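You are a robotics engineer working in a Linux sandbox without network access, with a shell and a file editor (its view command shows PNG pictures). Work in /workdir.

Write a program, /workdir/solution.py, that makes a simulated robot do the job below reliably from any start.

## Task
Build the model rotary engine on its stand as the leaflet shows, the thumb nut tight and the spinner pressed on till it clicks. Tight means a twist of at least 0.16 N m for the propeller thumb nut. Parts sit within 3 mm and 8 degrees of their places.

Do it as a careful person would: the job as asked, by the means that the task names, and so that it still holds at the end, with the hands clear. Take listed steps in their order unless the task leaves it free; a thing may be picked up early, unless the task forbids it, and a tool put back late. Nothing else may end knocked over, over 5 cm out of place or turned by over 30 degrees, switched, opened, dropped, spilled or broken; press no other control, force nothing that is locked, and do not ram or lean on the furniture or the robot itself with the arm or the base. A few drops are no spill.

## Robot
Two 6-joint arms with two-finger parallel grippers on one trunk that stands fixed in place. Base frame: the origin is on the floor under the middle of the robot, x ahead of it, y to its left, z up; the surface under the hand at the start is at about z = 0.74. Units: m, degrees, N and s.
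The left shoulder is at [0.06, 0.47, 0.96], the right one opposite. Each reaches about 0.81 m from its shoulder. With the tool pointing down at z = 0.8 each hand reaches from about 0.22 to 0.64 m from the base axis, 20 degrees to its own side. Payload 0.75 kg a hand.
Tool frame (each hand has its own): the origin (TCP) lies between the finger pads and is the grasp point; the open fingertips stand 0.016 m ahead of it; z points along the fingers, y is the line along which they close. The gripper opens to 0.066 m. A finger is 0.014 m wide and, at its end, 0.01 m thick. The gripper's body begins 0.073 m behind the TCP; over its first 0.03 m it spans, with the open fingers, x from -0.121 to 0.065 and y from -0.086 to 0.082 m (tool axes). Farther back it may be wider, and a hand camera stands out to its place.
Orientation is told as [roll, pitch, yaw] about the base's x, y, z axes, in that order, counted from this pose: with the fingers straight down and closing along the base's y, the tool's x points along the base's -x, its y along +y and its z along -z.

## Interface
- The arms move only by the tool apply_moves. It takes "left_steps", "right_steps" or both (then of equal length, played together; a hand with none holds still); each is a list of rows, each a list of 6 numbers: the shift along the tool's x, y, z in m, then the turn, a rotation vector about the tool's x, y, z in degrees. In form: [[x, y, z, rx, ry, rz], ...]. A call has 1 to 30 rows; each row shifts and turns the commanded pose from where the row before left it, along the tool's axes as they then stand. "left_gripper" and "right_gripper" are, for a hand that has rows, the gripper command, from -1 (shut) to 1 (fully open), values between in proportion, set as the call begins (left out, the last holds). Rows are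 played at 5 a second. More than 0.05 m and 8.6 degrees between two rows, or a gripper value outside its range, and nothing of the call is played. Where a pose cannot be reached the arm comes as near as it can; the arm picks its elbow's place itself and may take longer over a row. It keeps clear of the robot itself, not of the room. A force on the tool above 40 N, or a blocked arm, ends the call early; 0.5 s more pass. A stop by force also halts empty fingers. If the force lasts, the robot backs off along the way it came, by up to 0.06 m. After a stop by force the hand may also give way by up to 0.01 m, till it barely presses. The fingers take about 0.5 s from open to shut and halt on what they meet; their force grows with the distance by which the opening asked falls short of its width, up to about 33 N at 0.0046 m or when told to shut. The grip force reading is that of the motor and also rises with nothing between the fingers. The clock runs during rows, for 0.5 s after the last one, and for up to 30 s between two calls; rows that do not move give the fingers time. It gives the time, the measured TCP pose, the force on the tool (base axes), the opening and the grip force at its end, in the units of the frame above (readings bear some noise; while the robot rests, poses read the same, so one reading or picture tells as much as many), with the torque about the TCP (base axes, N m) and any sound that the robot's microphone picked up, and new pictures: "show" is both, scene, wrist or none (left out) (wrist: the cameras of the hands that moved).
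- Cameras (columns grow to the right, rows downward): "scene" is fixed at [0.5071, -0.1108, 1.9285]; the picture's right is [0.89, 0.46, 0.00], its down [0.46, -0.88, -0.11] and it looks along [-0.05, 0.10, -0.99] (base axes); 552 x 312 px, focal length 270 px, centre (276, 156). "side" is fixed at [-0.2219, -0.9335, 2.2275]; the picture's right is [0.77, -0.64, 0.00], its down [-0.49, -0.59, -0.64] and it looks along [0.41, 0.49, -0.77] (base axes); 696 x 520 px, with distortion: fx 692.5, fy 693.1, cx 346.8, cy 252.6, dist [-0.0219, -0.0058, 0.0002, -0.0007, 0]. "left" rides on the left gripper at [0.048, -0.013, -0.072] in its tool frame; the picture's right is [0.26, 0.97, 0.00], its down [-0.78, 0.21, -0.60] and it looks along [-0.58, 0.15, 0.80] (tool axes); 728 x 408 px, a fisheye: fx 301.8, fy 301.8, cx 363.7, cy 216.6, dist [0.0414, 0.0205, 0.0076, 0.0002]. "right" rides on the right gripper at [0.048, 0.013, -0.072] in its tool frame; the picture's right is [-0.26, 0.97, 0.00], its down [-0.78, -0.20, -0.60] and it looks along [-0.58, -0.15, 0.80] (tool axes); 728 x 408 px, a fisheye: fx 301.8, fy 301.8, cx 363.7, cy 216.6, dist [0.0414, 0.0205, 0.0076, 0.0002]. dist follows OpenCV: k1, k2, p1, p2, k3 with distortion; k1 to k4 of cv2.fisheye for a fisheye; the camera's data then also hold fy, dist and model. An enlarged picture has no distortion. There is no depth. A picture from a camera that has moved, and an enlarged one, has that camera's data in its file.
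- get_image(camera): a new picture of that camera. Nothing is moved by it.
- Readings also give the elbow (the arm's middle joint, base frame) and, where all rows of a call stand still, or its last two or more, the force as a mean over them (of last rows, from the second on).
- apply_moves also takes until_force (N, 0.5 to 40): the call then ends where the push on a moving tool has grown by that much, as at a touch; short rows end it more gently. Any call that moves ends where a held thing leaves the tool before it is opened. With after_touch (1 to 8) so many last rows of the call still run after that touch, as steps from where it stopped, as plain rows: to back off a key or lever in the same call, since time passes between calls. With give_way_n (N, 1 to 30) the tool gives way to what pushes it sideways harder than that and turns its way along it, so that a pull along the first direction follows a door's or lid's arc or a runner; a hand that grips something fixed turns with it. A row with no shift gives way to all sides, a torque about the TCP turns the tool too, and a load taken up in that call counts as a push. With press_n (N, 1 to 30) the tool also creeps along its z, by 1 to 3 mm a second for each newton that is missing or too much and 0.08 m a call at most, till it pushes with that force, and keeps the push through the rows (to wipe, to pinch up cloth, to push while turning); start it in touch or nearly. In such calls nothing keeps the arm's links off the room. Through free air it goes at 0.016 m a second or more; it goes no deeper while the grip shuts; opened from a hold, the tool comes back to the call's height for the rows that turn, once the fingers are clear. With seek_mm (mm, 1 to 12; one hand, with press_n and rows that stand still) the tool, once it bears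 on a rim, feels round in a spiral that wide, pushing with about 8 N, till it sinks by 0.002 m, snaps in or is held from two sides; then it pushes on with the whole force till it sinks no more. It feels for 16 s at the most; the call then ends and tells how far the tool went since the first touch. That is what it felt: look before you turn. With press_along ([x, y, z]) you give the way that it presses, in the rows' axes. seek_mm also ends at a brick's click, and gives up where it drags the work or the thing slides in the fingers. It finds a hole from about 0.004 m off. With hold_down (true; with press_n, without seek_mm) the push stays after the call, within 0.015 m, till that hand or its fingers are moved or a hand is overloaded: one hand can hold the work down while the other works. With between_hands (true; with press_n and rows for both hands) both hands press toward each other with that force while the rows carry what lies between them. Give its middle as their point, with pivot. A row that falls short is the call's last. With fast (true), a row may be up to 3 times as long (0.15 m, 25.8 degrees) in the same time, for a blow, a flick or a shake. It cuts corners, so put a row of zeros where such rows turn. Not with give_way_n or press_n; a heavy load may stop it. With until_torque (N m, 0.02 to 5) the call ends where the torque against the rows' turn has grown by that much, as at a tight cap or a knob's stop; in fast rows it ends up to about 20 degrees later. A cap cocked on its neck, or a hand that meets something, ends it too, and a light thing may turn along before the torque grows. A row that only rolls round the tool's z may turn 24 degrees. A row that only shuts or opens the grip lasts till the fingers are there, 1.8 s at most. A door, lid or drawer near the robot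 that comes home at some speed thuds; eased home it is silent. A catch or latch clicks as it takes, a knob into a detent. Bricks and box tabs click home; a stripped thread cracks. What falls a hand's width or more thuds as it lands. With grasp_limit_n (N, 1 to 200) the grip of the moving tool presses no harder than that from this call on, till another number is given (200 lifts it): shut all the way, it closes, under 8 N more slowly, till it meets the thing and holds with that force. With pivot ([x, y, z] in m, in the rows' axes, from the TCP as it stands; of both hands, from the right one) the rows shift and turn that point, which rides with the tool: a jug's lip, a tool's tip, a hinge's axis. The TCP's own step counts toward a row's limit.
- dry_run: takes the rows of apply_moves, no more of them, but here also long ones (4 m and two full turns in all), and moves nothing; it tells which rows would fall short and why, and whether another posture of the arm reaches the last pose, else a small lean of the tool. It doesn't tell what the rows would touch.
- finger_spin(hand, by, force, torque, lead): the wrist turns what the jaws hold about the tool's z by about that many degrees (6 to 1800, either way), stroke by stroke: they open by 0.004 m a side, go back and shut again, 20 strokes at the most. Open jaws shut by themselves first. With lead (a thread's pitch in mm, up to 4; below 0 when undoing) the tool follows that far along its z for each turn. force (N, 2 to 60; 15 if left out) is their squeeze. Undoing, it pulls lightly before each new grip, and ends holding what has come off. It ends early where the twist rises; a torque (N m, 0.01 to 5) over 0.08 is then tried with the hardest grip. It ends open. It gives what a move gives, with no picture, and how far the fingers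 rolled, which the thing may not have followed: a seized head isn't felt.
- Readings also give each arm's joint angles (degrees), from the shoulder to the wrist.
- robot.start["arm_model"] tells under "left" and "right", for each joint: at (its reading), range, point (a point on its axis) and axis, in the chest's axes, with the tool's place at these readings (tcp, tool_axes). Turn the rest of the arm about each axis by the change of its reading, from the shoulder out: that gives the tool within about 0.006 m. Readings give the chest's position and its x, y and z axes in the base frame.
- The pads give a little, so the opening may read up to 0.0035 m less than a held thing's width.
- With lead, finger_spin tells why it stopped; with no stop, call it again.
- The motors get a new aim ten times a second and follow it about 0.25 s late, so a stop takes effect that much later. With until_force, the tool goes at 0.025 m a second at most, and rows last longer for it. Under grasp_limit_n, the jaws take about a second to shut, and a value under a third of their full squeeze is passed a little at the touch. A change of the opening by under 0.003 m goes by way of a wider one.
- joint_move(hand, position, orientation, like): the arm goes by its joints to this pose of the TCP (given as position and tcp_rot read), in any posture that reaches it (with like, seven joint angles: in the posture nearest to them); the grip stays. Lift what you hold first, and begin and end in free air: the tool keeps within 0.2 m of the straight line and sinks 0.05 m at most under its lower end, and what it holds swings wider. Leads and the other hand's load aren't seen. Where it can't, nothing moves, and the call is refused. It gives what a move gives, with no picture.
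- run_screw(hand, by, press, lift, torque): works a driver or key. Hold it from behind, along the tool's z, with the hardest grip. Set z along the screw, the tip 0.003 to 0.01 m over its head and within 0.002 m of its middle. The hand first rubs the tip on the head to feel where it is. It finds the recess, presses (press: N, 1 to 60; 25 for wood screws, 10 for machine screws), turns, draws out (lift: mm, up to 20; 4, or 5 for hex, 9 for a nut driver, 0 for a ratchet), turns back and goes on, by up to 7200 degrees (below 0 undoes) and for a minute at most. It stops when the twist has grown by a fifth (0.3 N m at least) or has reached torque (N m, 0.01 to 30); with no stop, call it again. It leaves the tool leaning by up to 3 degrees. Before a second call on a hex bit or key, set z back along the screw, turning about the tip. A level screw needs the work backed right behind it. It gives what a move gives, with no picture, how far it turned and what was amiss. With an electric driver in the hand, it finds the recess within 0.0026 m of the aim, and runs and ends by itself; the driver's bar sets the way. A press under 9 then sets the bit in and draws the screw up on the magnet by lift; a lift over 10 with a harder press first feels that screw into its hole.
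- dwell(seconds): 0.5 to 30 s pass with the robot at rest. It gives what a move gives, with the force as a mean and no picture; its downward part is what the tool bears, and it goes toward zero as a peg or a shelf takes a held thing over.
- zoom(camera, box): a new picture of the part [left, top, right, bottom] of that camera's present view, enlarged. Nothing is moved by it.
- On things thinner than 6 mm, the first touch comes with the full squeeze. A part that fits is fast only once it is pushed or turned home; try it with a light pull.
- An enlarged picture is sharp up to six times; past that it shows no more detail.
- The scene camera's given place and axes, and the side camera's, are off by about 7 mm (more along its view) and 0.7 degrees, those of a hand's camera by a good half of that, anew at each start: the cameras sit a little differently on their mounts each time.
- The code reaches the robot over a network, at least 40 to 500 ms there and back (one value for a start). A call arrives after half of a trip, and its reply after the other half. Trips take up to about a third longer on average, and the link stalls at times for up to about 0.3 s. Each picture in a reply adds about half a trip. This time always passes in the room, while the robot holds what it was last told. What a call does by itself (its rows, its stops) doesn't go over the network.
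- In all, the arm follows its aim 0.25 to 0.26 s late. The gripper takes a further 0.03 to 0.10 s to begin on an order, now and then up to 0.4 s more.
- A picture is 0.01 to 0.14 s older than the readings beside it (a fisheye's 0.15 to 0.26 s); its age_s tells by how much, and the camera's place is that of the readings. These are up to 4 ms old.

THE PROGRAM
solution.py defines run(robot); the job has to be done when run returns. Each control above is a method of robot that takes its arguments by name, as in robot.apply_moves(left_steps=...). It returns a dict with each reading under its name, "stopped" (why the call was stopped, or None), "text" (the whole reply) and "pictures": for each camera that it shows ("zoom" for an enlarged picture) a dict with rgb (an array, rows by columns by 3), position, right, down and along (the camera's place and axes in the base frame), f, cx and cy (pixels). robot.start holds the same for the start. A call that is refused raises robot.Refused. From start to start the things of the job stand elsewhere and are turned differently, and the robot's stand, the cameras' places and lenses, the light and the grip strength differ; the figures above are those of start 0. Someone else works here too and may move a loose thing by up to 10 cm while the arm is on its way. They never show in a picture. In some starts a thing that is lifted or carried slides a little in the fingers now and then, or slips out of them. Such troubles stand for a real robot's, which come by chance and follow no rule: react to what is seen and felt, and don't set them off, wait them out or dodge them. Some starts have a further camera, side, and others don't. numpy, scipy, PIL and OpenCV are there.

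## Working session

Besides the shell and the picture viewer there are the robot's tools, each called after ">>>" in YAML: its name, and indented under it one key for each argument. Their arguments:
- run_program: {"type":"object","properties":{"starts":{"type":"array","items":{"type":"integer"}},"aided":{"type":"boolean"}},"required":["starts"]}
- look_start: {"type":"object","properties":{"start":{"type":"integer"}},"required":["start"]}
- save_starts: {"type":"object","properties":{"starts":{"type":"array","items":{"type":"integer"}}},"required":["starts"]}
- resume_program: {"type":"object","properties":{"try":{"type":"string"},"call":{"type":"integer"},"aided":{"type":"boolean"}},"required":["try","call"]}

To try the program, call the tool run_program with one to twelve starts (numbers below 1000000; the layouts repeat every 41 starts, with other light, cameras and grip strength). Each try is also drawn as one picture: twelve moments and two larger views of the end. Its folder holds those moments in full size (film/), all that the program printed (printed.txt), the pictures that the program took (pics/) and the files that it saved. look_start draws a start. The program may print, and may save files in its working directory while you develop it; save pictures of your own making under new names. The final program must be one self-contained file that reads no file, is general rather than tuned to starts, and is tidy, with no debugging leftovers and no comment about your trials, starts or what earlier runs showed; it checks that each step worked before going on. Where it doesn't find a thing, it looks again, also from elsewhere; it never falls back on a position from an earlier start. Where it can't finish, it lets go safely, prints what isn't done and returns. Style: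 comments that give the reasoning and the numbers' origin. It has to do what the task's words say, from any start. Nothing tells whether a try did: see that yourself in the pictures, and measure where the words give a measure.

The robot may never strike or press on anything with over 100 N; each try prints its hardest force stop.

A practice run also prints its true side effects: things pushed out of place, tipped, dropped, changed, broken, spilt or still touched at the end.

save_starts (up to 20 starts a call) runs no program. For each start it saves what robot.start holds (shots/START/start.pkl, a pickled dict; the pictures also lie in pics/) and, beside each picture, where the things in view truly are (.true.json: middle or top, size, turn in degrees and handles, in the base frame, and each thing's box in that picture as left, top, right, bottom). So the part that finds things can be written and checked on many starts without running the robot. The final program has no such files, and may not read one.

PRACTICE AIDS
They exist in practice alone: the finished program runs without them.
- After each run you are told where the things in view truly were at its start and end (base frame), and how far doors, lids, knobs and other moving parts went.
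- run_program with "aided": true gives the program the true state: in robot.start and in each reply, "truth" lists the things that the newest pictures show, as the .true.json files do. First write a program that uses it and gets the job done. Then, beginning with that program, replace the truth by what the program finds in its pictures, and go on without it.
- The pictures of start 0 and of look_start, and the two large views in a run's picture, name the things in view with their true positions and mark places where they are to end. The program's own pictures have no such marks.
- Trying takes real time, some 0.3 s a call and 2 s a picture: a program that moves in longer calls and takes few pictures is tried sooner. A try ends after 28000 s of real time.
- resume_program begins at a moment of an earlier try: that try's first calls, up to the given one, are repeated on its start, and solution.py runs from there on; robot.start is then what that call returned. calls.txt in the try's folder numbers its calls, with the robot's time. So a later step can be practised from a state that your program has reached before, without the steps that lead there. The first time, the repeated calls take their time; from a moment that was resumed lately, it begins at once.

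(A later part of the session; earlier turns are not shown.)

```bash
cd /workdir && cat src/g_find.py src/h_bench.py
```

```text
from f_survey import *

# ---------------------------------------------------------------- finding things in pictures

# Colours against the mat's in the same picture, which takes out the light and the camera's cast:
# log(red / green), log(blue / green), their spreads, and the range of log(green).
COLOURS = {'steel': (0.28, 0.21, 0.10, 0.10, 0.15, 1.5), 'dark': (0.28, 0.20, 0.10, 0.10, -3, -0.2),
           'grey': (0.28, 0.22, 0.13, 0.13, -3, 1.5), 'paper': (0.28, 0.17, 0.10, 0.12, 0.2, 1.5),
           'red': (1.0, 0.09, 0.22, 0.12, -1.2, 0.3), 'copper': (0.85, -0.36, 0.18, 0.2, -0.9, 0.5),
           'wood': (0.65, 0.03, 0.22, 0.10, -0.8, 0.35), 'brass': (0.42, -0.7, 0.15, 0.3, -0.4, 1.0),
           'pine': (0.52, -0.25, 0.10, 0.14, -0.2, 0.8)}
MAT_COLOUR = np.array([100.0, 128.0, 101.0])       # for a picture with no mat in it


def likeness(view, rgb, colour):
    """How well pixels of a view match a named colour, from 0 to 1. Polished metal may glare white."""
    if not hasattr(view, 'mat_colour'):
        pixels = view.rgb[::4, ::4].reshape(-1, 3)
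        green = pixels[is_mat(pixels)]
        view.mat_colour = np.median(green, 0) if len(green) > 500 else MAT_COLOUR
    tone = np.log((rgb + 4.0) / (view.mat_colour + 4))
    u, v, du, dv, low, high = COLOURS[colour]
    light = tone[..., 1]
    match = np.exp(-0.5 * (((tone[..., 0] - light - u) / du) ** 2 + ((tone[..., 2] - light - v) / dv) ** 2
                           + ((light - np.clip(light, low, high)) / 0.15) ** 2))
    return np.maximum(match, 0.6 * (rgb[..., :2].min(-1) > 240)) if colour in ('steel', 'brass') else match


def own_fingers(view):
    """The fingers in the camera's frame."""
    if not hasattr(view, 'fingers'):
        view.fingers = Shape().add(fingers_shape(view.opening), inv(view.pose) @ view.tool, edges=False)
    return view.fingers


def shows(view, points):
    """Which points are in the picture and clear of the fingers."""
    p = apply(inv(view.pose), points)
    return view.inside(view.project(p), 2) & (p[:, 2] > 0.02) & ~own_fingers(view).hides(p, np.zeros(3), 2 * MM)


def colours_at(view, points):
    pixels = np.clip(view.project(apply(inv(view.pose), points)), 0, view.size - 1).astype(int)
    return view.rgb[pixels[:, 1], pixels[:, 0]]


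class Thing:
    """A thing's pose in the mat's frame, with its covariance."""

    def __init__(self, kind, T, spread):
        self.kind, self.pose, self.spread = kind, T, spread
        self.share, self.placed = 0.0, False

    @property
    def middle(self):
        return apply(self.pose, [28 * MM, 0, 0] if self.kind is CYLINDER else Z * self.kind.height / 2)

    @property
    def tilt(self):
        return np.arccos(np.clip(self.pose[2, 2], -1, 1))

    def cloud(self):
        return apply(self.pose, self.kind.cloud)

    def measure(self, view, reach=3 * MM, others=(), shape=None):
        """Takes in one picture, as a Kalman filter does. Returns the share of the edges found.

        others are shapes, each with its pose, that may hide some of the thing.
        """
        to_camera, cover = inv(view.pose), Shape().add(own_fingers(view))
        for other, T in others:
            cover.add(other, to_camera @ T, edges=False)
        # What a single picture gets wrong, however sharp it is: depth and lean most of all.
        ray = self.middle - view.pose[:3, 3]
        own = spread_of([0.15 * MM, 0.15 * MM, 0.006 * norm(ray)], np.array([0.6, 0.6, 0.25]) * DEG,
                        np.column_stack([*square_to(unit(ray)), unit(ray)]))
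        B, prior = np.kron(np.eye(2), to_camera[:3, :3]), self.spread + own
        T, H, share = fit_shape(view, shape or self.kind.sketch, to_camera @ self.pose, B @ prior @ B.T, reach, cover)
        gain = self.spread @ np.linalg.inv(prior)
        learnt = prior - np.linalg.inv(np.linalg.inv(prior) + B.T @ H @ B)
        self.pose = nudged(self.pose, gain @ gap(self.pose, view.pose @ T))
        self.spread = self.spread - gain @ learnt @ gain.T
        return share

    def seen(self, views, T=None, width=1 * MM, shape=None):
        T, shape = self.pose if T is None else T, shape or self.kind.sketch
        return np.mean([share_seen(view, shape, inv(view.pose) @ T, width, own_fingers(view)) for view in views])

    def fit(self, views, reach=4 * MM):
        """Fits to several pictures, coarsely and then finely, and notes how much of the thing they show."""
        spread = self.spread
        for step in (reach, reach / 2):
            self.spread = spread
            for view in views:
                self.measure(view, step)
        self.share = self.seen(views, width=0.8 * MM)
        return self

    def colour_match(self, views):
        kind = self.kind
        radius = {RING: 0.8, SPINNER: 0.35, PEG: 0.3}.get(kind, 0.6) * kind.radius
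        points = apply(self.pose, radius * radial(np.arange(36) * 10 * DEG) + Z * kind.height)
        match = np.mean([np.percentile(likeness(view, colours_at(view, points), kind.colour), 65) for view in views])
        return min(1.0, 0.1 + 1.3 * match)


class Plan:
    """A view flattened onto a level plane, a millimetre to the pixel, for sliding templates over."""

    HEIGHT = 10 * MM

    def __init__(self, view, low, high):
        self.view = view
        rays = view.rays(view.size * [[0, 0], [0, 1], [1, 0], [1, 1]]) @ view.pose[:3, :3].T
        corners = view.pose[:2, 3] + rays[:, :2] * (view.pose[2, 3] - self.HEIGHT) / np.maximum(-rays[:, 2:], 0.4)
        self.origin = np.maximum(corners.min(0), low)
        count = np.maximum((np.minimum(corners.max(0), high) - self.origin) / MM, 8).astype(int)
        points = np.stack(np.broadcast_arrays(*np.ix_(*map(np.arange, count)), 0), -1) * MM + [*self.origin, self.HEIGHT]
        coarse = points[::4, ::4]
        valid = shows(view, coarse.reshape(-1, 3)).reshape(coarse.shape[:2]).astype(np.float32)
        self.valid = cv2.erode(cv2.resize(valid, tuple(count[::-1])), np.ones((5, 5), np.uint8))
        blur = max(0.4 * view.f * MM / view.pose[2, 3], 0.5)
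        self.rgb = cv2.remap(cv2.GaussianBlur(view.rgb, (0, 0), blur),
                             view.project(apply(inv(view.pose), points)).astype(np.float32), None, cv2.INTER_LINEAR)
        light = np.log(self.rgb.astype(np.float32) + 20)
        gx, gy = (cv2.Sobel(light, -1, i, 1 - i, scale=1 / 8) for i in (0, 1))
        power = (gx ** 2 + gy ** 2).sum(2) + 0.08 ** 2
        # Edges by twice their direction, so that dark on light and light on dark agree.
        self.edges = [part.sum(2) / power * self.valid for part in (gx ** 2 - gy ** 2, 2 * gx * gy)]
        self._colours = {}

    def mean(self, field, kernel):
        return cv2.filter2D(field, -1, (kernel / np.abs(kernel).sum()).astype(np.float32), borderType=cv2.BORDER_CONSTANT)

    def colour(self, name):
        if name not in self._colours:
            self._colours[name] = likeness(self.view, self.rgb, name).astype(np.float32) * self.valid
        return self._colours[name]

    def round_score(self, kind):
        radius = kind.radius / MM
        x, y = np.mgrid[(slice(-int(radius) - 8, int(radius) + 9),) * 2]
        r, angle = np.hypot(x, y), 2 * np.arctan2(y, x)

        def circle(at):
            band = np.exp(-0.5 * ((r - at) / (0.5 + 0.02 * at)) ** 2)
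            return 2 / np.pi * sum(self.mean(e, band * wave(angle)) for e, wave in zip(self.edges, (np.cos, np.sin)))

        inner = {RING: 16.4, SPINNER: 0, STAND: 0, PEG: 0, PEDESTAL: 0}.get(kind, BORE)
        face, colour = (r > inner + bool(inner)) & (r < radius * (0.6 if kind is SPINNER else 0.9)), self.colour(kind.colour)
        score = self.mean(colour, face * 1.0) - 0.7 * self.mean(colour, ((r > radius + 3) & (r < radius + 8)) * 1.0)
        return 0.4 * score + (0.4 * circle(radius) + 0.2 * circle(inner) if inner else 0.6 * circle(radius))

    def cylinder_score(self):
        """The best score over all directions, and that direction; worked out at half the resolution."""
        x, y = 2 * np.mgrid[-18:19, -18:19]
        grey = cv2.resize(self.colour('grey'), None, fx=0.5, fy=0.5, interpolation=cv2.INTER_AREA)
        angles, scores = np.arange(0, 180, 10) * DEG, []
        for angle in angles:
            along, across = np.abs(x * np.cos(angle) + y * np.sin(angle)), np.abs(y * np.cos(angle) - x * np.sin(angle))
            scores.append(2.4 * self.mean(grey, sum(weight * mask / mask.sum() for weight, mask in (
                (1, (along < 25) & (across < 9)), (-1, (along < 25) & (across > 12) & (across < 17)),
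                (-0.4, (along > 29) & (along < 34) & (across < 9))))))
        size = self.valid.shape[::-1]
        return (cv2.resize(np.max(scores, 0), size, interpolation=cv2.INTER_CUBIC),
                cv2.resize(angles[np.argmax(scores, 0)], size, interpolation=cv2.INTER_NEAREST))

    def peaks(self, kind, least):
        """Likely places of a kind, each as its score, the place of its top's middle, and a direction."""
        score, angle = self.cylinder_score() if kind is CYLINDER else (self.round_score(kind), None)
        eye, found = self.view.pose[:3, 3], []
        for i, j in zip(*np.nonzero((score > least) & (score >= cv2.dilate(score, np.ones((15, 15), np.uint8))))):
            ray = np.r_[self.origin + np.array([i, j]) * MM, self.HEIGHT] - eye
            found.append((score[i, j], eye, ray, 0 if angle is None else angle[i, j]))
        return found


class Patch:
    """The part of a view round a cylinder, as votes for and against each pixel's being grey, or brass."""

    def __init__(self, view, point):
        self.view, self.to_camera = view, inv(view.pose)
        p = apply(self.to_camera, point)
        self.zoom = 2.5 * p[2] / MM / view.f        # to 2.5 pixels a millimetre
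        self.corner = view.project(p) - 130 / self.zoom
        grid = (self.corner + np.stack(np.meshgrid(*[np.arange(260)] * 2), -1) / self.zoom).astype(np.float32)
        rgb = cv2.remap(cv2.GaussianBlur(view.rgb, (0, 0), max(0.4 / self.zoom, 0.5)), grid, None, cv2.INTER_LINEAR)
        valid = view.inside(grid) & (self.mask(own_fingers(view).solids, np.eye(4)) == 0)
        self.grey = (np.minimum(3 * likeness(view, rgb, 'grey'), 2) - 1).astype(np.float32) * valid
        self.brass = (2 * likeness(view, rgb, 'brass')).astype(np.float32) * valid

    def mask(self, solids, T):
        mask = np.zeros((260, 260), np.uint8)
        for *_, corners in solids:
            pixels = np.clip((self.view.project(apply(T, corners)) - self.corner) * self.zoom, -2000, 2000)
            cv2.fillConvexPoly(mask, cv2.convexHull(np.int32(pixels * 16)), 1, shift=4)
        return mask

    def score(self, T):
        """About 1 where the cylinder's outline holds just the grey, and its spark plug lies on brass."""
        *body, plug = CYLINDER.sketch.solids
        body, plug = self.mask(body, self.to_camera @ T), self.mask([plug], self.to_camera @ T)
        return (np.sum(self.grey[body > 0]) + 4 * np.sum(self.brass[plug > body])) / (1050 * 2.5 ** 2)

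    def merit(self, T):
        """From 0 to 1: grey inside the outline and not round it, and brass at the plug."""
        *body, plug = CYLINDER.sketch.solids
        body, plug = self.mask(body, self.to_camera @ T), self.mask([plug], self.to_camera @ T)
        near, far = (cv2.dilate(body, np.ones((n, n), np.uint8)) for n in (7, 25))
        if not body.any():
            return 0.0
        brass = np.sum(self.brass[cv2.dilate(plug, np.ones((5, 5), np.uint8)) > 0]) / 100
        return (self.grey[body > 0].mean() - self.grey[far > near].mean()) / 2 * np.clip(0.75 + brass, 0, 1)


RESTING = spread_of([3 * MM, 3 * MM, 0.4 * MM], [0.4 * DEG, 0.4 * DEG, 5 * DEG])
LEANING = spread_of([4 * MM, 4 * MM, 5 * MM], [9 * DEG, 9 * DEG, 5 * DEG])


def best_turn(thing, views, angles, axis=Z, width=1.2 * MM):
    """Turns a thing about one of its axes by the angle at which the pictures show most of it."""
    thing.pose = max((thing.pose @ spun(axis * angle) for angle in angles), key=lambda T: thing.seen(views, T, width))


def climb(score, T, moves, sizes):
    """Tries moves of falling size on a pose for as long as they raise its score."""
    best = score(T)
    for size in sizes:
        for _ in range(8):
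            before = best
            for move in moves:
                for way in (size, -size):
                    trial = move(T, way)
                    value = score(trial)
                    if value > best:
                        best, T = value, trial
                        break
            if best == before:
                break
    return best, T


def fit_cylinder(views, guesses, exact=False):
    """A cylinder by its outline, since its many fins lead the edges astray.

    exact, for close views from two sides, goes on to its lean, its roll, and then all its edges.
    """
    centre = pose(X * 28 * MM)
    patches = [Patch(view, (guesses[0] @ centre)[:3, 3]) for view in views]

    def outline(T):
        return np.mean([patch.score(T) for patch in patches])

    def slide(way):
        return lambda T, by: shifted(T, way(T) * by * MM)

    def swing(axis):
        return lambda T, by: nudged(T @ centre, np.r_[0, 0, 0, axis(T) * by * 2 * DEG]) @ inv(centre)

    def across(T):
        return unit(np.cross(Z, T[:3, 0]))

    level = [slide(lambda T: T[:3, 0]), slide(across), swing(lambda T: Z)]
    T = max((climb(outline, T, level, (3, 1)) for T in guesses), key=lambda fit: fit[0])[1]
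    thing = Thing(CYLINDER, T, LEANING)
    if exact:
        _, T = climb(outline, T, level + [slide(lambda T: unit(T[:3, 3] - views[0].pose[:3, 3])), swing(across)], (3, 1.5, 0.7))
        T = pose(T[:3, 3], np.column_stack([T[:3, 0], across(T), np.cross(T[:3, 0], across(T))]))
        rolls = [T @ spun(X * angle) for angle in np.arange(-135, 136, 7.5) * DEG]
        thing.pose = max(rolls, key=lambda T: 3 * outline(T) + thing.seen(views, T, 1 * MM, CYLINDER_ENDS))
        for shape, reach in ((CYLINDER_ENDS, 2 * MM), (CYLINDER.shape, 1 * MM)):
            thing.spread = spread_of(1.5 * MM, [5 * DEG, 3 * DEG, 2 * DEG], thing.pose[:3, :3])
            for view in views:
                thing.measure(view, reach, shape=shape)
    thing.share = max(patch.merit(thing.pose) for patch in patches)
    return thing


def identify(kind, views, eye, ray, angle, floors):
    """The best fit of a kind that lies along a ray, either resting level on one of the floors or leaning."""
    tops = [eye + ray * (floor + kind.height - eye[2]) / ray[2] for floor in floors]
    if kind is CYLINDER:
        return fit_cylinder(views, [pose(top - 27 * MM * radial(way), turn(Z * way))
                                    for top in tops for way in (angle, angle + np.pi)])
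    tries = []
    for top in tops:
        thing = Thing(kind, pose(top - Z * kind.height), RESTING)
        if kind.fold:
            best_turn(thing, views[:2], np.arange(0, 360 / kind.fold, 3) * DEG, width=2 * MM)
        tries.append(thing.fit(views))
    best = max(tries, key=lambda thing: thing.share)
    if kind.fold == 3 and kind is not STAND:        # spokes and slots come every 40 degrees, the holes every 120
        best_turn(best, views, NINTHS[:3])
    best = Thing(kind, best.pose, RESTING).fit(views, 2 * MM)
    if kind in (STAND, SPINNER, PEG, PEDESTAL):
        return best
    leaning = [Thing(kind, best.pose, LEANING).fit(views, 6 * MM)]
    if max(best.share, leaning[0].share) < 0.5:
        for way in (X, -X, Y, -Y):
            T = pose(best.middle) @ spun(best.pose[:3, :3] @ way * 16 * DEG) @ pose(-best.middle) @ best.pose
            leaning.append(Thing(kind, T, LEANING).fit(views, 4 * MM))
    leaning = max(leaning, key=lambda thing: thing.share)
    return leaning if leaning.share > best.share + 0.05 else best


def best_views(views, point, radius, count=3):
    """The views that show most of a round patch, the steepest and nearest first."""
    rim = point + radius * radial(np.arange(12) * 30 * DEG)
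    shares = [shows(view, rim).mean() * (unit(view.pose[:3, 3] - point)[2] > 0.55) for view in views]
    ranked = sorted(zip(shares, views), key=lambda s: -s[0] + norm(s[1].pose[:3, 3] - point))
    return [view for share, view in ranked if share > 0.8 * max(shares) > 0][:count]
from g_find import *

# ---------------------------------------------------------------- what lies on the bench

# The most telling kinds come first, so that what they explain is not taken for something else.
KIT = {STAND: 1, RING: 1, INTAKE: 1, PROPELLER: 1, PUSH_RODS: 1, CRANKCASE: 1, COVER: 1, BOSS: 1, CYLINDER: 9,
       NUT: 1, WASHER: 1, SPINNER: 1, PEDESTAL: 3, PEG: 12}


class Bench:
    """The mat, the leaflet behind it, and the things found."""

    def __init__(self, middle):
        self.middle = middle
        self.things = []
        self.leaflet = (-np.inf, np.inf)        # its ends along y

    def on_mat(self, point, margin=0.0):
        return np.all(np.abs(point - self.middle)[..., :2] < MAT_SIZE / 2 - margin, -1)

    def measure(self, views):
        """Finds the mat's edges and the leaflet's ends."""
        def profile(points, test):      # how much of each row of points passes, where any view shows it
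            passed, shown = np.zeros((2, len(points)))
            for view in views:
                flat = points.reshape(-1, 3)
                valid = shows(view, flat) & (unit(view.pose[:3, 3] - flat)[:, 2] > 0.6)
                passed += (valid & test(view, colours_at(view, flat))).reshape(len(points), -1).sum(1)
                shown += valid.reshape(len(points), -1).sum(1)
            return passed / np.maximum(shown, 1)

        steps = np.arange(-30, 31) * MM
        for axis in (0, 1):
            out, along = np.eye(3)[axis], np.linspace(-0.45, 0.45, 60)[:, None] * MAT_SIZE[1 - axis] * np.eye(3)[1 - axis]
            green = [profile(self.middle + (steps[:, None, None] + sign * MAT_SIZE[axis] / 2) * out + along,
                             lambda view, rgb: is_mat(rgb)) - 0.4 for sign in (-1, 1)]
            self.middle = self.middle + out * steps[np.argmax(np.cumsum(green[1] - green[0]))]
        y = self.middle[1] + np.arange(-0.5, 0.5, 0.01)
        strip = y[:, None, None] * Y + (self.middle[0] + MAT_SIZE[0] / 2 + np.arange(40, 76, 3)[:, None] * MM) * X
        paper = np.convolve(profile(strip, lambda view, rgb: likeness(view, rgb, 'paper') > 0.3), np.ones(3) / 3, 'same')
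        total = np.r_[0, np.cumsum(paper - 0.25)]
        first, last = np.unravel_index(np.argmax(np.triu(total - total[:, None])), (len(total),) * 2)
        if last - first > 15:
            self.leaflet = (y[first] - 0.015, y[last - 1] + 0.015)

    def floor(self, points, margin=-3 * MM):
        return np.where(self.on_mat(points, margin), 0.0, TABLE)

    def headroom(self, points):
        """How far points are from mat, table and leaflet, which begins 15 mm behind the mat and leans by 28 degrees."""
        x, y, z = np.moveaxis(points, -1, 0)
        before = self.middle[0] + MAT_SIZE[0] / 2 + 12 * MM + 0.48 * z - x
        return np.minimum(z - self.floor(points), np.max([before, self.leaflet[0] - y, y - self.leaflet[1], z - 0.28], 0))

    def all(self, kind):
        return [thing for thing in self.things if thing.kind is kind]

    def plans(self, views):
        """Parts lie on the mat or just beside it; what lies farther off belongs to other work."""
        edge = MAT_SIZE / 2 + 0.09
        return [Plan(view, self.middle[:2] - edge, self.middle[:2] + edge) for view in views]

    def explained(self, point, kind):
        """Whether a thing already found lies at this place."""
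        for thing in self.things:
            local = apply(inv(thing.pose), point)
            if thing.kind is CYLINDER:
                if norm(local[:2] - [np.clip(local[0], 0, 55 * MM), 0]) < 13 * MM or norm(point - thing.middle) < 15 * MM:
                    return True
            elif thing.kind not in (PEG, PEDESTAL) or kind in (PEG, PEDESTAL):
                if norm((point - thing.middle)[:2]) < thing.kind.radius + min(kind.radius, 10 * MM) / 2:
                    return True
        return False

    def search(self, views, kinds=KIT):
        """Adds what the views show of the kinds that are not complete yet. Returns the things added."""
        plans, added = self.plans(views), []
        for kind in kinds:
            wanted = KIT[kind] - len(self.all(kind))
            if wanted <= 0:
                continue
            fits, tried = [], []
            for score, eye, ray, angle in sorted((p for plan in plans for p in plan.peaks(kind, 0.25)), key=lambda p: -p[0]):
                point = eye + ray
                if not self.on_mat(point, -0.055) or self.explained(point, kind) or any(norm(point - p) < max(kind.radius, 16 * MM) for p in tried):
                    continue
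                tried.append(point)
                chosen = best_views(views, point, 30 * MM if kind is CYLINDER else kind.radius)
                floors = [0] + [TABLE] * (not self.on_mat(point, 10 * MM)) + [9 * MM] * (kind in (PROPELLER, WASHER, NUT))
                if chosen:
                    thing = identify(kind, chosen, eye, ray, angle, floors)
                    fits.append((thing.share * (1 if kind is CYLINDER else thing.colour_match(chosen)), thing))
                if sum(merit > 0.55 for merit, _ in fits) >= wanted or len(tried) >= wanted + 4:
                    break
            for merit, thing in sorted(fits, key=lambda fit: -fit[0]):
                if merit > 0.3 and len(self.all(kind)) < KIT[kind] and not self.explained(thing.middle, kind):
                    thing.merit = merit
                    self.things.append(thing)
                    added.append(thing)
        return added
```

```bash
cd /workdir && cat src/i_plan.py src/j_hands.py src/k_build.py
```

```text
from h_bench import *

# ---------------------------------------------------------------- keeping clear, and choosing grasps

HAND_CLOUDS = {side: Shape().add(body).add(fingers_shape(FULL_OPENING)).cloud(10 * MM) for side, body in BODIES.items()}
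FINGER_CORNERS = np.concatenate([solid[3] for solid in FINGER.solids])
BODY_CORNERS = {side: np.concatenate([solid[3] for solid in body.solids]) for side, body in BODIES.items()}


class Space:
    """What an arm must keep clear of: the bench, the things on it, and maybe the other hand."""

    def __init__(self, bench, arm, without=(), other=None, more=()):
        self.bench, self.arm = bench, arm
        clouds = [thing.cloud() for thing in bench.things if thing not in without] + list(more)
        self.points = np.concatenate(clouds + ([apply(other.tool(), HAND_CLOUDS[other.side])] if other else [[Z * 9]]))
        self.tree = cKDTree(self.points)

    def hand(self, T, opening):
        """The hand's clearance. Body and forearm are known less exactly than the fingers and get a margin."""
        local = apply(inv(T), self.points)
        local = local[np.all(np.abs(local - [-0.03, 0, -0.1]) < [0.125, 0.11, 0.15], 1)]
        folded = np.c_[local[:, 0], np.abs(local[:, 1]) - opening / 2, local[:, 2]]
        tips = FINGER_CORNERS + Y * opening / 2
        fingers, body = apply(T, np.r_[tips, tips * [1, -1, 1]]), apply(T, BODY_CORNERS[self.arm.side])
        wrist = apply(T, -0.2 * Z)
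        forearm = wrist + np.outer([0, 0.05, 0.1], unit(self.arm.shoulder + 0.25 * Z - wrist))
        return min(FINGER.distances(folded).min(initial=0.03), self.bench.headroom(fingers).min(),
                   BODIES[self.arm.side].distances(local).min(initial=0.03) - 3 * MM,
                   self.bench.headroom(body).min() - 6 * MM, self.tree.query(forearm)[0].min() - 0.045,
                   norm((body - self.arm.shoulder)[:, :2]).min() - 0.11)

    def load(self, points):
        return min(self.tree.query(points, distance_upper_bound=0.05)[0].min(), self.bench.headroom(points).min())

    def route(self, goal, opening, load=None, margin=22 * MM):
        """Joint angles that swing the hand to a goal, lifted just enough over whatever stands between.

        load is the points of a held thing in the tool's frame.
        """
        arm = self.arm
        ends = arm.tool(), arm.tool(goal)
        count = int(max(2, norm(gap(*ends)[:3]) / (15 * MM), np.abs(goal - arm.q).max() / (4 * DEG)))
        shares = np.linspace(0, 1, count + 1)
        swing = [arm.q + (goal - arm.q) * share for share in shares]
        poses = [arm.tool(q) for q in swing]
        for T, share in zip(poses, shares):
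            T[2, 3] = ends[0][2, 3] + (ends[1][2, 3] - ends[0][2, 3]) * share

        def clearance(q):
            T = arm.tool(q)
            points = apply(T, TIP[None] if load is None else load)
            # Loose things may have been moved, so the route also stays above any of them, known or not.
            return min(self.hand(T, opening), self.load(points), points[:, 2].min() - 22 * MM)

        def lifted(i, lift):
            # What this much lift doesn't clear is the leaflet, so from there on the hand also draws back.
            return arm.toward(shifted(poses[i], min(lift, 0.22) * Z - max(lift - 0.22, 0) * X), swing[i])

        # Near its ends a route need be no clearer than they are.
        places = np.array([T[:3, 3] for T in poses])
        needed = np.min([np.full(count + 1, margin)] + [clearance(swing[i]) - 2 * MM + 0.7 * norm(places - places[i])
                                                        for i in (0, -1)], 0)
        lifts, checked = np.zeros(count + 1), np.full(count + 1, -1.0)
        apart = np.abs(np.arange(count + 1) - np.arange(count + 1)[:, None])
        while np.any(lifts > checked + MM):
            for i in np.nonzero(lifts > checked + MM)[0]:
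                while clearance(lifted(i, lifts[i])) < needed[i]:
                    lifts[i] += 15 * MM
                    if lifts[i] > 0.35:
                        raise Trouble('there is no free way for the %s hand' % arm.side)
                checked[i] = lifts[i]
            lifts = (lifts - 15 * MM * apart).max(1)
        # The arm trails its aim and cuts corners, so it rises a step early.
        lifts = np.maximum(lifts, (lifts - 15 * MM * np.maximum(apart - 1, 0)).max(1))
        rise, fall = (np.arange(0, lift, 20 * MM)[1:] for lift in lifts[[0, -1]])
        over = [lifted(i, lifts[i]) for i in range(count + 1)]
        return ([lifted(0, lift) for lift in rise] + over[:1] * (2 if len(rise) else 1) + over[1:-1][1::2 if load is None else 1]
                + over[-1:] * (2 if len(fall) else 1) + [lifted(count, lift) for lift in fall[::-1]] + [goal])


def gripping(tip, axes):
    """The tool's pose with the middle of its fingertips at a point."""
    return pose(tip - axes @ TIP, axes)


def grasps_of(kind):
    """All ways to hold a kind, as tool poses in its frame, each with a cost."""
    found = []
    if kind is CYLINDER:
        for along in (30, 40, 24):
            for pitch in np.arange(-45, 46, 7.5):
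                for aside in (0, -10, 10, -20, 20):
                    for flip in (0, np.pi):
                        R = turn(X * aside * DEG) @ turn(Y * pitch * DEG) @ HAND_DOWN @ turn(Z * flip)
                        depth = 5.5 * MM - 2 * MM * abs(aside) / 20
                        found.append((gripping(X * along * MM + R[:, 2] * depth, R),
                                      (along != 30) + (pitch / 35) ** 2 + (aside / 7) ** 2))
    else:
        # The fingertips stay above spokes; discs wider than the opening are taken by a chord.
        clear = {INTAKE: 7, PUSH_RODS: 4.5, WASHER: 0.8}.get(kind, 1.5) * MM
        for yaw in np.arange(0, 360, 40 if kind.radius > 0.03 else 10) * DEG:
            for pitch in np.arange(0, 51, 5) * DEG:
                for flip in (0, np.pi):
                    for higher in (0, 2.5 * MM)[:1 + (kind.height > 8 * MM)]:
                        R = turn(Z * yaw) @ turn(-Y * pitch) @ HAND_DOWN @ turn(Z * flip)
                        ahead = -CHORD - TIP_WIDTH / 2 * np.cos(pitch) if kind.radius > 0.03 else 6 * MM * np.sin(pitch)
                        tip = ahead * radial(yaw) + Z * (clear + higher + TIP_WIDTH / 2 * np.sin(pitch))
                        found.append((gripping(tip, R), (pitch / (45 * DEG)) ** 2 + 0.5 * (flip > 0) + 2 * (higher > 0)))
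    return np.array([T for T, _ in found]), np.array([cost for _, cost in found])


CHORD = 10 * MM
WIDTHS = {CYLINDER: 20.6 * MM, CRANKCASE: 63 * MM, COVER: 62 * MM}


def width_of(kind):
    return WIDTHS.get(kind, 2 * kind.radius)


def opening_for(kind):
    return min(width_of(kind) + (8 if kind is CYLINDER else 11) * MM, FULL_OPENING)


class Goal:
    """Where a thing may be let go, what that choice costs, and from how high it comes down to there."""

    def __init__(self, T, cost=0.0, rise=30 * MM, seat=None):
        self.pose, self.cost, self.rise, self.seat = T, cost, rise, T if seat is None else seat


def choose(bench, arms, thing, goals, held=None):
    """The cheapest arm, grasp and goal for which both ends are in reach and clear; None if there is none.

    held is the grasp already made, if any.
    """
    kind, opening = thing.kind, opening_for(thing.kind)
    grasps, costs = grasps_of(kind) if held is None else (held[None], np.zeros(1))
    places = np.array([goal.pose for goal in goals])[:, None] @ grasps
    tops = places.copy()
    tops[..., 2, 3] += np.array([goal.rise for goal in goals])[:, None]
    totals = np.array([costs + np.array([goal.cost for goal in goals])[:, None] + arm.strain(places) + arm.strain(tops)
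                       + (arm.strain(thing.pose @ grasps) if held is None else 0) for arm in arms])
    spaces, known = [Space(bench, arm, [thing]) for arm in arms], {}

    def free(a, T, rises, least):
        key = a, len(rises), tuple(np.round(T[:3].ravel(), 3))
        if key not in known:
            known[key] = all(spaces[a].hand(shifted(T, Z * rise), opening) > least for rise in rises)
        return known[key]

    for index in np.argsort(totals, None)[:np.isfinite(totals).sum()]:
        a, m, n = np.unravel_index(index, totals.shape)
        if held is None and not free(a, thing.pose @ grasps[n], (0, 15 * MM, 35 * MM), 0.5 * MM):
            continue
        if free(a, places[m, n], np.linspace(0, goals[m].rise, 4), 0.3 * MM if held is None else -1 * MM):
            log('  choose', kind.name, arms[a].side, 'cost %.1f' % totals[a, m, n], 'checks', len(known), 'tool z', grasps[n][:3, 2], 'x', grasps[n][:3, 0], 'q', arms[a].rough(places[m, n]) / DEG, 'drop %.0f' % ((goals[m].pose - goals[m].seat)[2, 3] / MM))  #dev
            return arms[a], grasps[n], goals[m]
    return None


def seats_on_shaft(stand, kind):
    """The places of a disc. Where the hand would meet the shaft, it may slide the last bit by itself."""
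    goals = []
    for yaw in NINTHS[::3] if kind.fold == 3 else np.arange(0, 360, 10) * DEG:
        seat = stand.pose @ pose(Z * kind.seat, turn(Z * yaw))
        for slide in np.array([0, 8, 16, 28]) * MM:
            if not slide or kind.seat + slide < (ROD_TOP - 15) * MM:
                goals.append(Goal(shifted(seat, Z * slide), slide / (5 * MM), (SHAFT_TOP + 12) * MM - kind.seat - slide, seat))
    return goals


def slot_pose(crankcase, slot):
    """A cylinder's place: its flange in the middle of the slot's play, and on the slot's floor."""
    return crankcase @ spun(Z * NINTHS[slot]) @ pose(np.array([25.05, 0, 12]) * MM)
from i_plan import *

# ---------------------------------------------------------------- looking round, and handling one thing


def extent(thing, margin, whole=False):
    """Points round the part of a thing that matters in a close picture."""
    if whole or thing.kind is CYLINDER:
        points = thing.cloud()[::7]
    else:
        points = apply(thing.pose, thing.kind.radius * radial(np.arange(16) * np.pi / 8) + np.arange(16)[:, None] % 2 * Z * thing.kind.height)
    return (points[:, None] + margin * np.r_[np.eye(3), -np.eye(3)]).reshape(-1, 3)


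class Hands:
    """Both arms at the bench. One thing is held at a time; grip is its pose in the holder's tool frame."""

    def __init__(self, robot):
        self.robot = robot
        self.arms = [Arm(robot, side, pose(Z * MAT_HEIGHT)) for side in ('right', 'left')]
        self.bench = self.holder = self.held = self.grip = None

    def other(self, arm):
        return self.arms[arm is self.arms[0]]

    @staticmethod
    def parking(arm):
        return hand_down([0.3, np.sign(arm.shoulder[1]) * 0.47, 0.25])

    # ---- the first look round

    def survey(self):
        """Looks over the mat with each hand's camera in turn. The same pictures teach each arm its errors."""
        for arm in self.arms:
            arm.jump(arm.solve(self.parking(arm)))
        middle = None
        for _ in range(3):
            if middle is None:
                cameras = [name for name in ('scene', 'side') if name in self.robot.start['pictures']]
                middle = find_mat([self.robot.get_image(camera=name)['pictures'][name] for name in cameras])
        if middle is None:
            raise Trouble('the mat is not to be seen')
        views, stands = [], []
        for arm in self.arms:
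            way, own = np.sign(arm.shoulder[1]), []
            # Swinging the hand between pictures tells the camera's seat from the joints' offsets.
            for x, y, swing in ((-1, 2, 40), (-1, 1, -70), (-1, 0, 0), (1, 0, 30), (1, 1, -40), (1, 2, 70)):
                arm.follow(arm.line(arm.looking(middle + [0.1 * x, 0.19 * y * way, 0], 0.36, -way * swing * DEG)), learn=True, still=3)
                own.append(wide_view(arm))
                arm.sight(own[-1])
            arm.follow(arm.line(self.parking(arm)))
            if len(arm.sightings) < 4:
                raise Trouble('the %s camera does not show the grid' % arm.side)
            arm.calibrate()
            for view in own:
                arm.place(view)
            stands += Bench(middle).search(own, [STAND])
            views += own
        if len(stands) < 2:
            raise Trouble('the stand is not to be seen')
        # Each arm knows its place only up to whole squares; the stand ties the two together.
        self.arms[1].shift_frame(np.round((stands[0].middle - stands[1].middle) / GRID) * GRID * [1, 1, 0])
        for view in views:
            self.arms[view.side == 'left'].place(view)
            view.__dict__.pop('fingers', None)
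        self.bench = Bench(middle)
        self.bench.measure(views)
        self.bench.search(views)
        for view in views: show('survey', view)  #dev
        for t in self.bench.things: log(t.kind.name, t.pose[:3, 3] / MM, 'yaw %.0f tilt %.0f merit %.2f' % (heading(t.pose) / DEG, t.tilt / DEG, t.merit), level=1)  #dev

    # ---- moving about

    def go(self, arm, T, opening=None):
        """Takes a hand to a pose in free air, after sending the other one aside if it is in the way."""
        goal, other = arm.solve(T, 0), self.other(arm)
        if goal is None:
            raise Trouble('a place is out of the %s arm\'s reach' % arm.side)

        def spine(arm, q):
            here, _, joints = arm.true_chain(q)
            return np.r_[np.linspace(here[:3, 3], joints[4], 4), np.linspace(joints[4], joints[2], 4)]

        swept = np.concatenate([spine(arm, q) for q in np.linspace(arm.q, goal, 8)])
        if (norm(swept[:, None] - spine(other, other.q)).min() < 0.19 and other is not self.holder
                and norm(gap(other.tool(), self.parking(other))[:3]) > 0.05):
            self.travel(other, other.solve(self.parking(other)))
        self.travel(arm, goal, opening)

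    def travel(self, arm, goal, opening=None):
        loaded = arm is self.holder
        space = Space(self.bench, arm, [self.held], self.other(arm))
        path = space.route(goal, max(arm.opening, opening or 0), apply(self.grip, self.held.kind.cloud[::3]) if loaded else None)
        arm.follow(path, learn=True, opening=opening, still=2)
        self.check(arm)

    def check(self, arm):
        if arm is self.holder and arm.opening < width_of(self.held.kind) - 12 * MM:
            raise Trouble('the %s slipped out of the fingers' % self.held.kind.name)
        if arm.stopped:
            raise Trouble('the %s arm was stopped: %s' % (arm.side, arm.stopped))

    def shift(self, arm, by, **options):
        """A straight move nearby."""
        T = shifted(arm.tool(), by)
        arm.follow(arm.line(T, 10 * MM) or [arm.toward(T, arm.q)], **options)
        self.check(arm)

    def face(self, arm, point, distance, lean=0.0, aside=0.0):
        """Turns a camera onto a point, from farther off where the hand would come too near to something."""
        space = Space(self.bench, arm, [self.held])
        for more in (0, 0.04, 0.08, 0.13):
            T = arm.looking(point, distance + more, 0, lean, aside)
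            if T is not None and space.hand(T, FULL_OPENING) > 20 * MM:
                if norm(gap(arm.tool(), T)) > 0.03:
                    self.go(arm, T)
                return True
        return False

    # ---- one thing

    def inspect(self, thing):
        """Measures a loose thing from two sides. Returns it, or None if it is no longer there."""
        kind, views = thing.kind, []
        arm = min(self.arms, key=lambda arm: norm((thing.middle - arm.shoulder)[:2]))
        for aside in (-18 * DEG, 18 * DEG):
            if self.face(arm, thing.middle, 0.3 if kind is PROPELLER else 0.2, 8 * DEG, aside):
                views.append(arm.zoom_on(extent(thing, 25 * MM, kind is PROPELLER)))
        if not views:
            return None
        self.bench.things.remove(thing)
        found = self.bench.search(views, [kind])
        if not found:
            return None
        thing = found[0]
        if kind is CYLINDER:
            exact = fit_cylinder(views, [thing.pose], True)
            thing.pose, thing.spread = exact.pose, exact.spread
        self.bench.search(views, [PEG])
        log(' inspect', kind.name, thing.pose[:3, 3] / MM, 'z', thing.pose[:3, 2], 'merit %.2f' % thing.merit)  #dev
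        for view in views: show('inspect', view, thing)  #dev
        return thing

    def pick(self, arm, thing, grasp):
        kind = thing.kind
        self.go(arm, shifted(thing.pose @ grasp, 35 * MM * Z), opening_for(kind))
        # A last look, with the camera of the hand that grasps: the errors of that arm then cancel.
        view, before = arm.zoom_on(extent(thing, 8 * MM)), thing.pose
        thing.spread = spread_of([1.5 * MM, 1.5 * MM, 0.5 * MM], np.array([0.5, 0.5, 1]) * DEG)
        share = thing.measure(view, 3 * MM)
        log(' before', gap(before, thing.pose) / U, 'share %.2f' % share)  #dev
        show('before', view, thing)  #dev
        if share < 0.25:
            raise Trouble('the %s has been moved' % kind.name)
        T = thing.pose @ grasp
        arm.settle(shifted(T, (kind.height + 12 * MM) * Z), 0.8 * MM, 6 * MM)
        left = arm.sink(T)
        self.check(arm)
        log(' at grasp', gap(T, arm.tool()) / U)  #dev
        if left > 3 * MM:
            raise Trouble('the fingers do not get down beside the %s' % kind.name)
        arm.send([], opening=0, still=4)
        log(' shut', '%.1f' % (arm.opening / MM), arm.squeeze, gap(T, arm.tool()) / U)  #dev
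        self.holder, self.held, self.grip = arm, thing, inv(arm.tool()) @ thing.pose
        self.check(arm)
        self.shift(arm, 35 * MM * Z, still=2)
        self.feel_grip(3 * MM, 5 * DEG)

    def feel_grip(self, shift, lean):
        """Measures where the thing lies between the fingers."""
        arm, thing = self.holder, self.held
        self.grip = shifted(self.grip, -Y * (inv(arm.tool()) @ pose(apply(arm.tool() @ self.grip, inv(thing.pose)[:3] @ np.r_[thing.middle, 1])))[1, 3])
        thing.pose = arm.tool() @ self.grip
        view = arm.zoom_on(extent(thing, 6 * MM))
        before = self.grip
        for reach in (shift, 1.2 * MM):
            thing.spread = spread_of([shift, 0.5 * MM, shift], [2 * DEG, lean, 2 * DEG], view.tool[:3, :3])
            share = thing.measure(view, reach)
        self.grip = inv(view.tool) @ thing.pose
        log(' grip', gap(before, self.grip) / U, 'share %.2f' % share, 'opening %.1f' % (arm.opening / MM))  #dev
        show('grip', view, thing)  #dev

    def relate(self, reference, focus):
        """Measures the held thing against a part of the model, with both hands' cameras.

        Each picture shows both, so the arms' errors cancel; what is left of them goes into the grip.
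        """
        arm, thing, watcher = self.holder, self.held, self.other(self.holder)
        thing.pose = arm.tool() @ self.grip
        points = np.r_[extent(thing, 6 * MM), focus]
        views = [watcher.zoom_on(points), arm.zoom_on(points)]
        thing.pose = before = arm.tool() @ self.grip
        model = [(part.kind.sketch, part.pose) for part in self.bench.things if part.placed]
        hand = [(fingers_shape(arm.opening), arm.tool()), (BODIES[arm.side], arm.tool())]
        shares = []
        for view in views:
            to_camera, cover = inv(view.pose), Shape().add(own_fingers(view))
            around = [m for m in model if m[1] is not reference.pose] + hand * (view.side != arm.side)
            for shape, T in around + [(thing.kind.sketch, thing.pose)]:
                cover.add(shape, to_camera @ T, edges=False)
            spread = spread_of(0.7 * MM, np.array([0.1, 0.1, 0.7]) * DEG, to_camera[:3, :3])
            T, _, share = fit_shape(view, reference.kind.sketch, to_camera @ reference.pose, spread, 2.5 * MM, cover)
            log('  view', view.side, gap(reference.pose, view.pose @ T) / U, 'share %.2f' % share, level=1)  #dev
            view.pose = reference.pose @ inv(T)
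            shares.append(share)
        for reach in (2.5 * MM, 1 * MM):
            thing.spread = spread_of(1.5 * MM, 2 * DEG)
            shares += [thing.measure(view, reach, model + hand * (view.side != arm.side)) for view in views]
        self.grip = inv(arm.tool()) @ thing.pose
        log(' relate', gap(before, thing.pose) / U, 'shares', np.array(shares))  #dev
        for view in views: show('relate', view, thing, reference)  #dev

    def let_go(self, T):
        """Opens, lifts the hand clear, and notes the thing as lying at a pose."""
        arm, thing = self.holder, self.held
        arm.send([], opening=opening_for(thing.kind), still=3)
        thing.pose, self.holder, self.held = T, None, None
        self.shift(arm, 30 * MM * Z)
from j_hands import *

# ---------------------------------------------------------------- building the engine


class Builder(Hands):

    @property
    def stand(self):
        return self.bench.all(STAND)[0]

    def on_axis(self, height):
        return apply(self.stand.pose, Z * height * MM)

    def fit_disc(self, kind):
        self.stand.placed = True
        thing = self.inspect(self.bench.all(kind)[0])
        goals = seats_on_shaft(self.stand, kind)
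        arm, grasp, goal = choose(self.bench, self.arms, thing, goals)
        self.pick(arm, thing, grasp)
        _, _, goal = choose(self.bench, [arm], thing, goals, inv(self.grip))
        self.face(self.other(arm), self.on_axis(130), 0.36, 50 * DEG)

        def tool_at(height):
            return shifted(goal.seat, Z * (height * MM - kind.seat)) @ inv(self.grip)

        self.go(arm, tool_at(SHAFT_TOP + 14))
        focus = np.array([self.on_axis(SHAFT_TOP - 35)])
        self.relate(self.stand, focus)
        arm.settle(tool_at(SHAFT_TOP + 6), 0.5 * MM, 2.5 * MM, 0.7 * DEG)
        self.relate(self.stand, focus)
        arm.settle(tool_at(SHAFT_TOP + 5), 0.4 * MM, 3 * MM, 1.2 * DEG)
        log(' over', gap(tool_at(SHAFT_TOP), arm.tool()) / U)  #dev
        left = arm.sink(goal.pose @ inv(self.grip))
        log(' left %.1f' % (left / MM))  #dev
        thing.pose = arm.tool() @ self.grip
        show('down', self.other(arm).zoom_on(extent(thing, 40 * MM)), thing)  #dev
        self.let_go(goal.seat)
        thing.placed = True
        show('placed', self.other(arm).zoom_on(extent(thing, 40 * MM)), thing)  #dev
```

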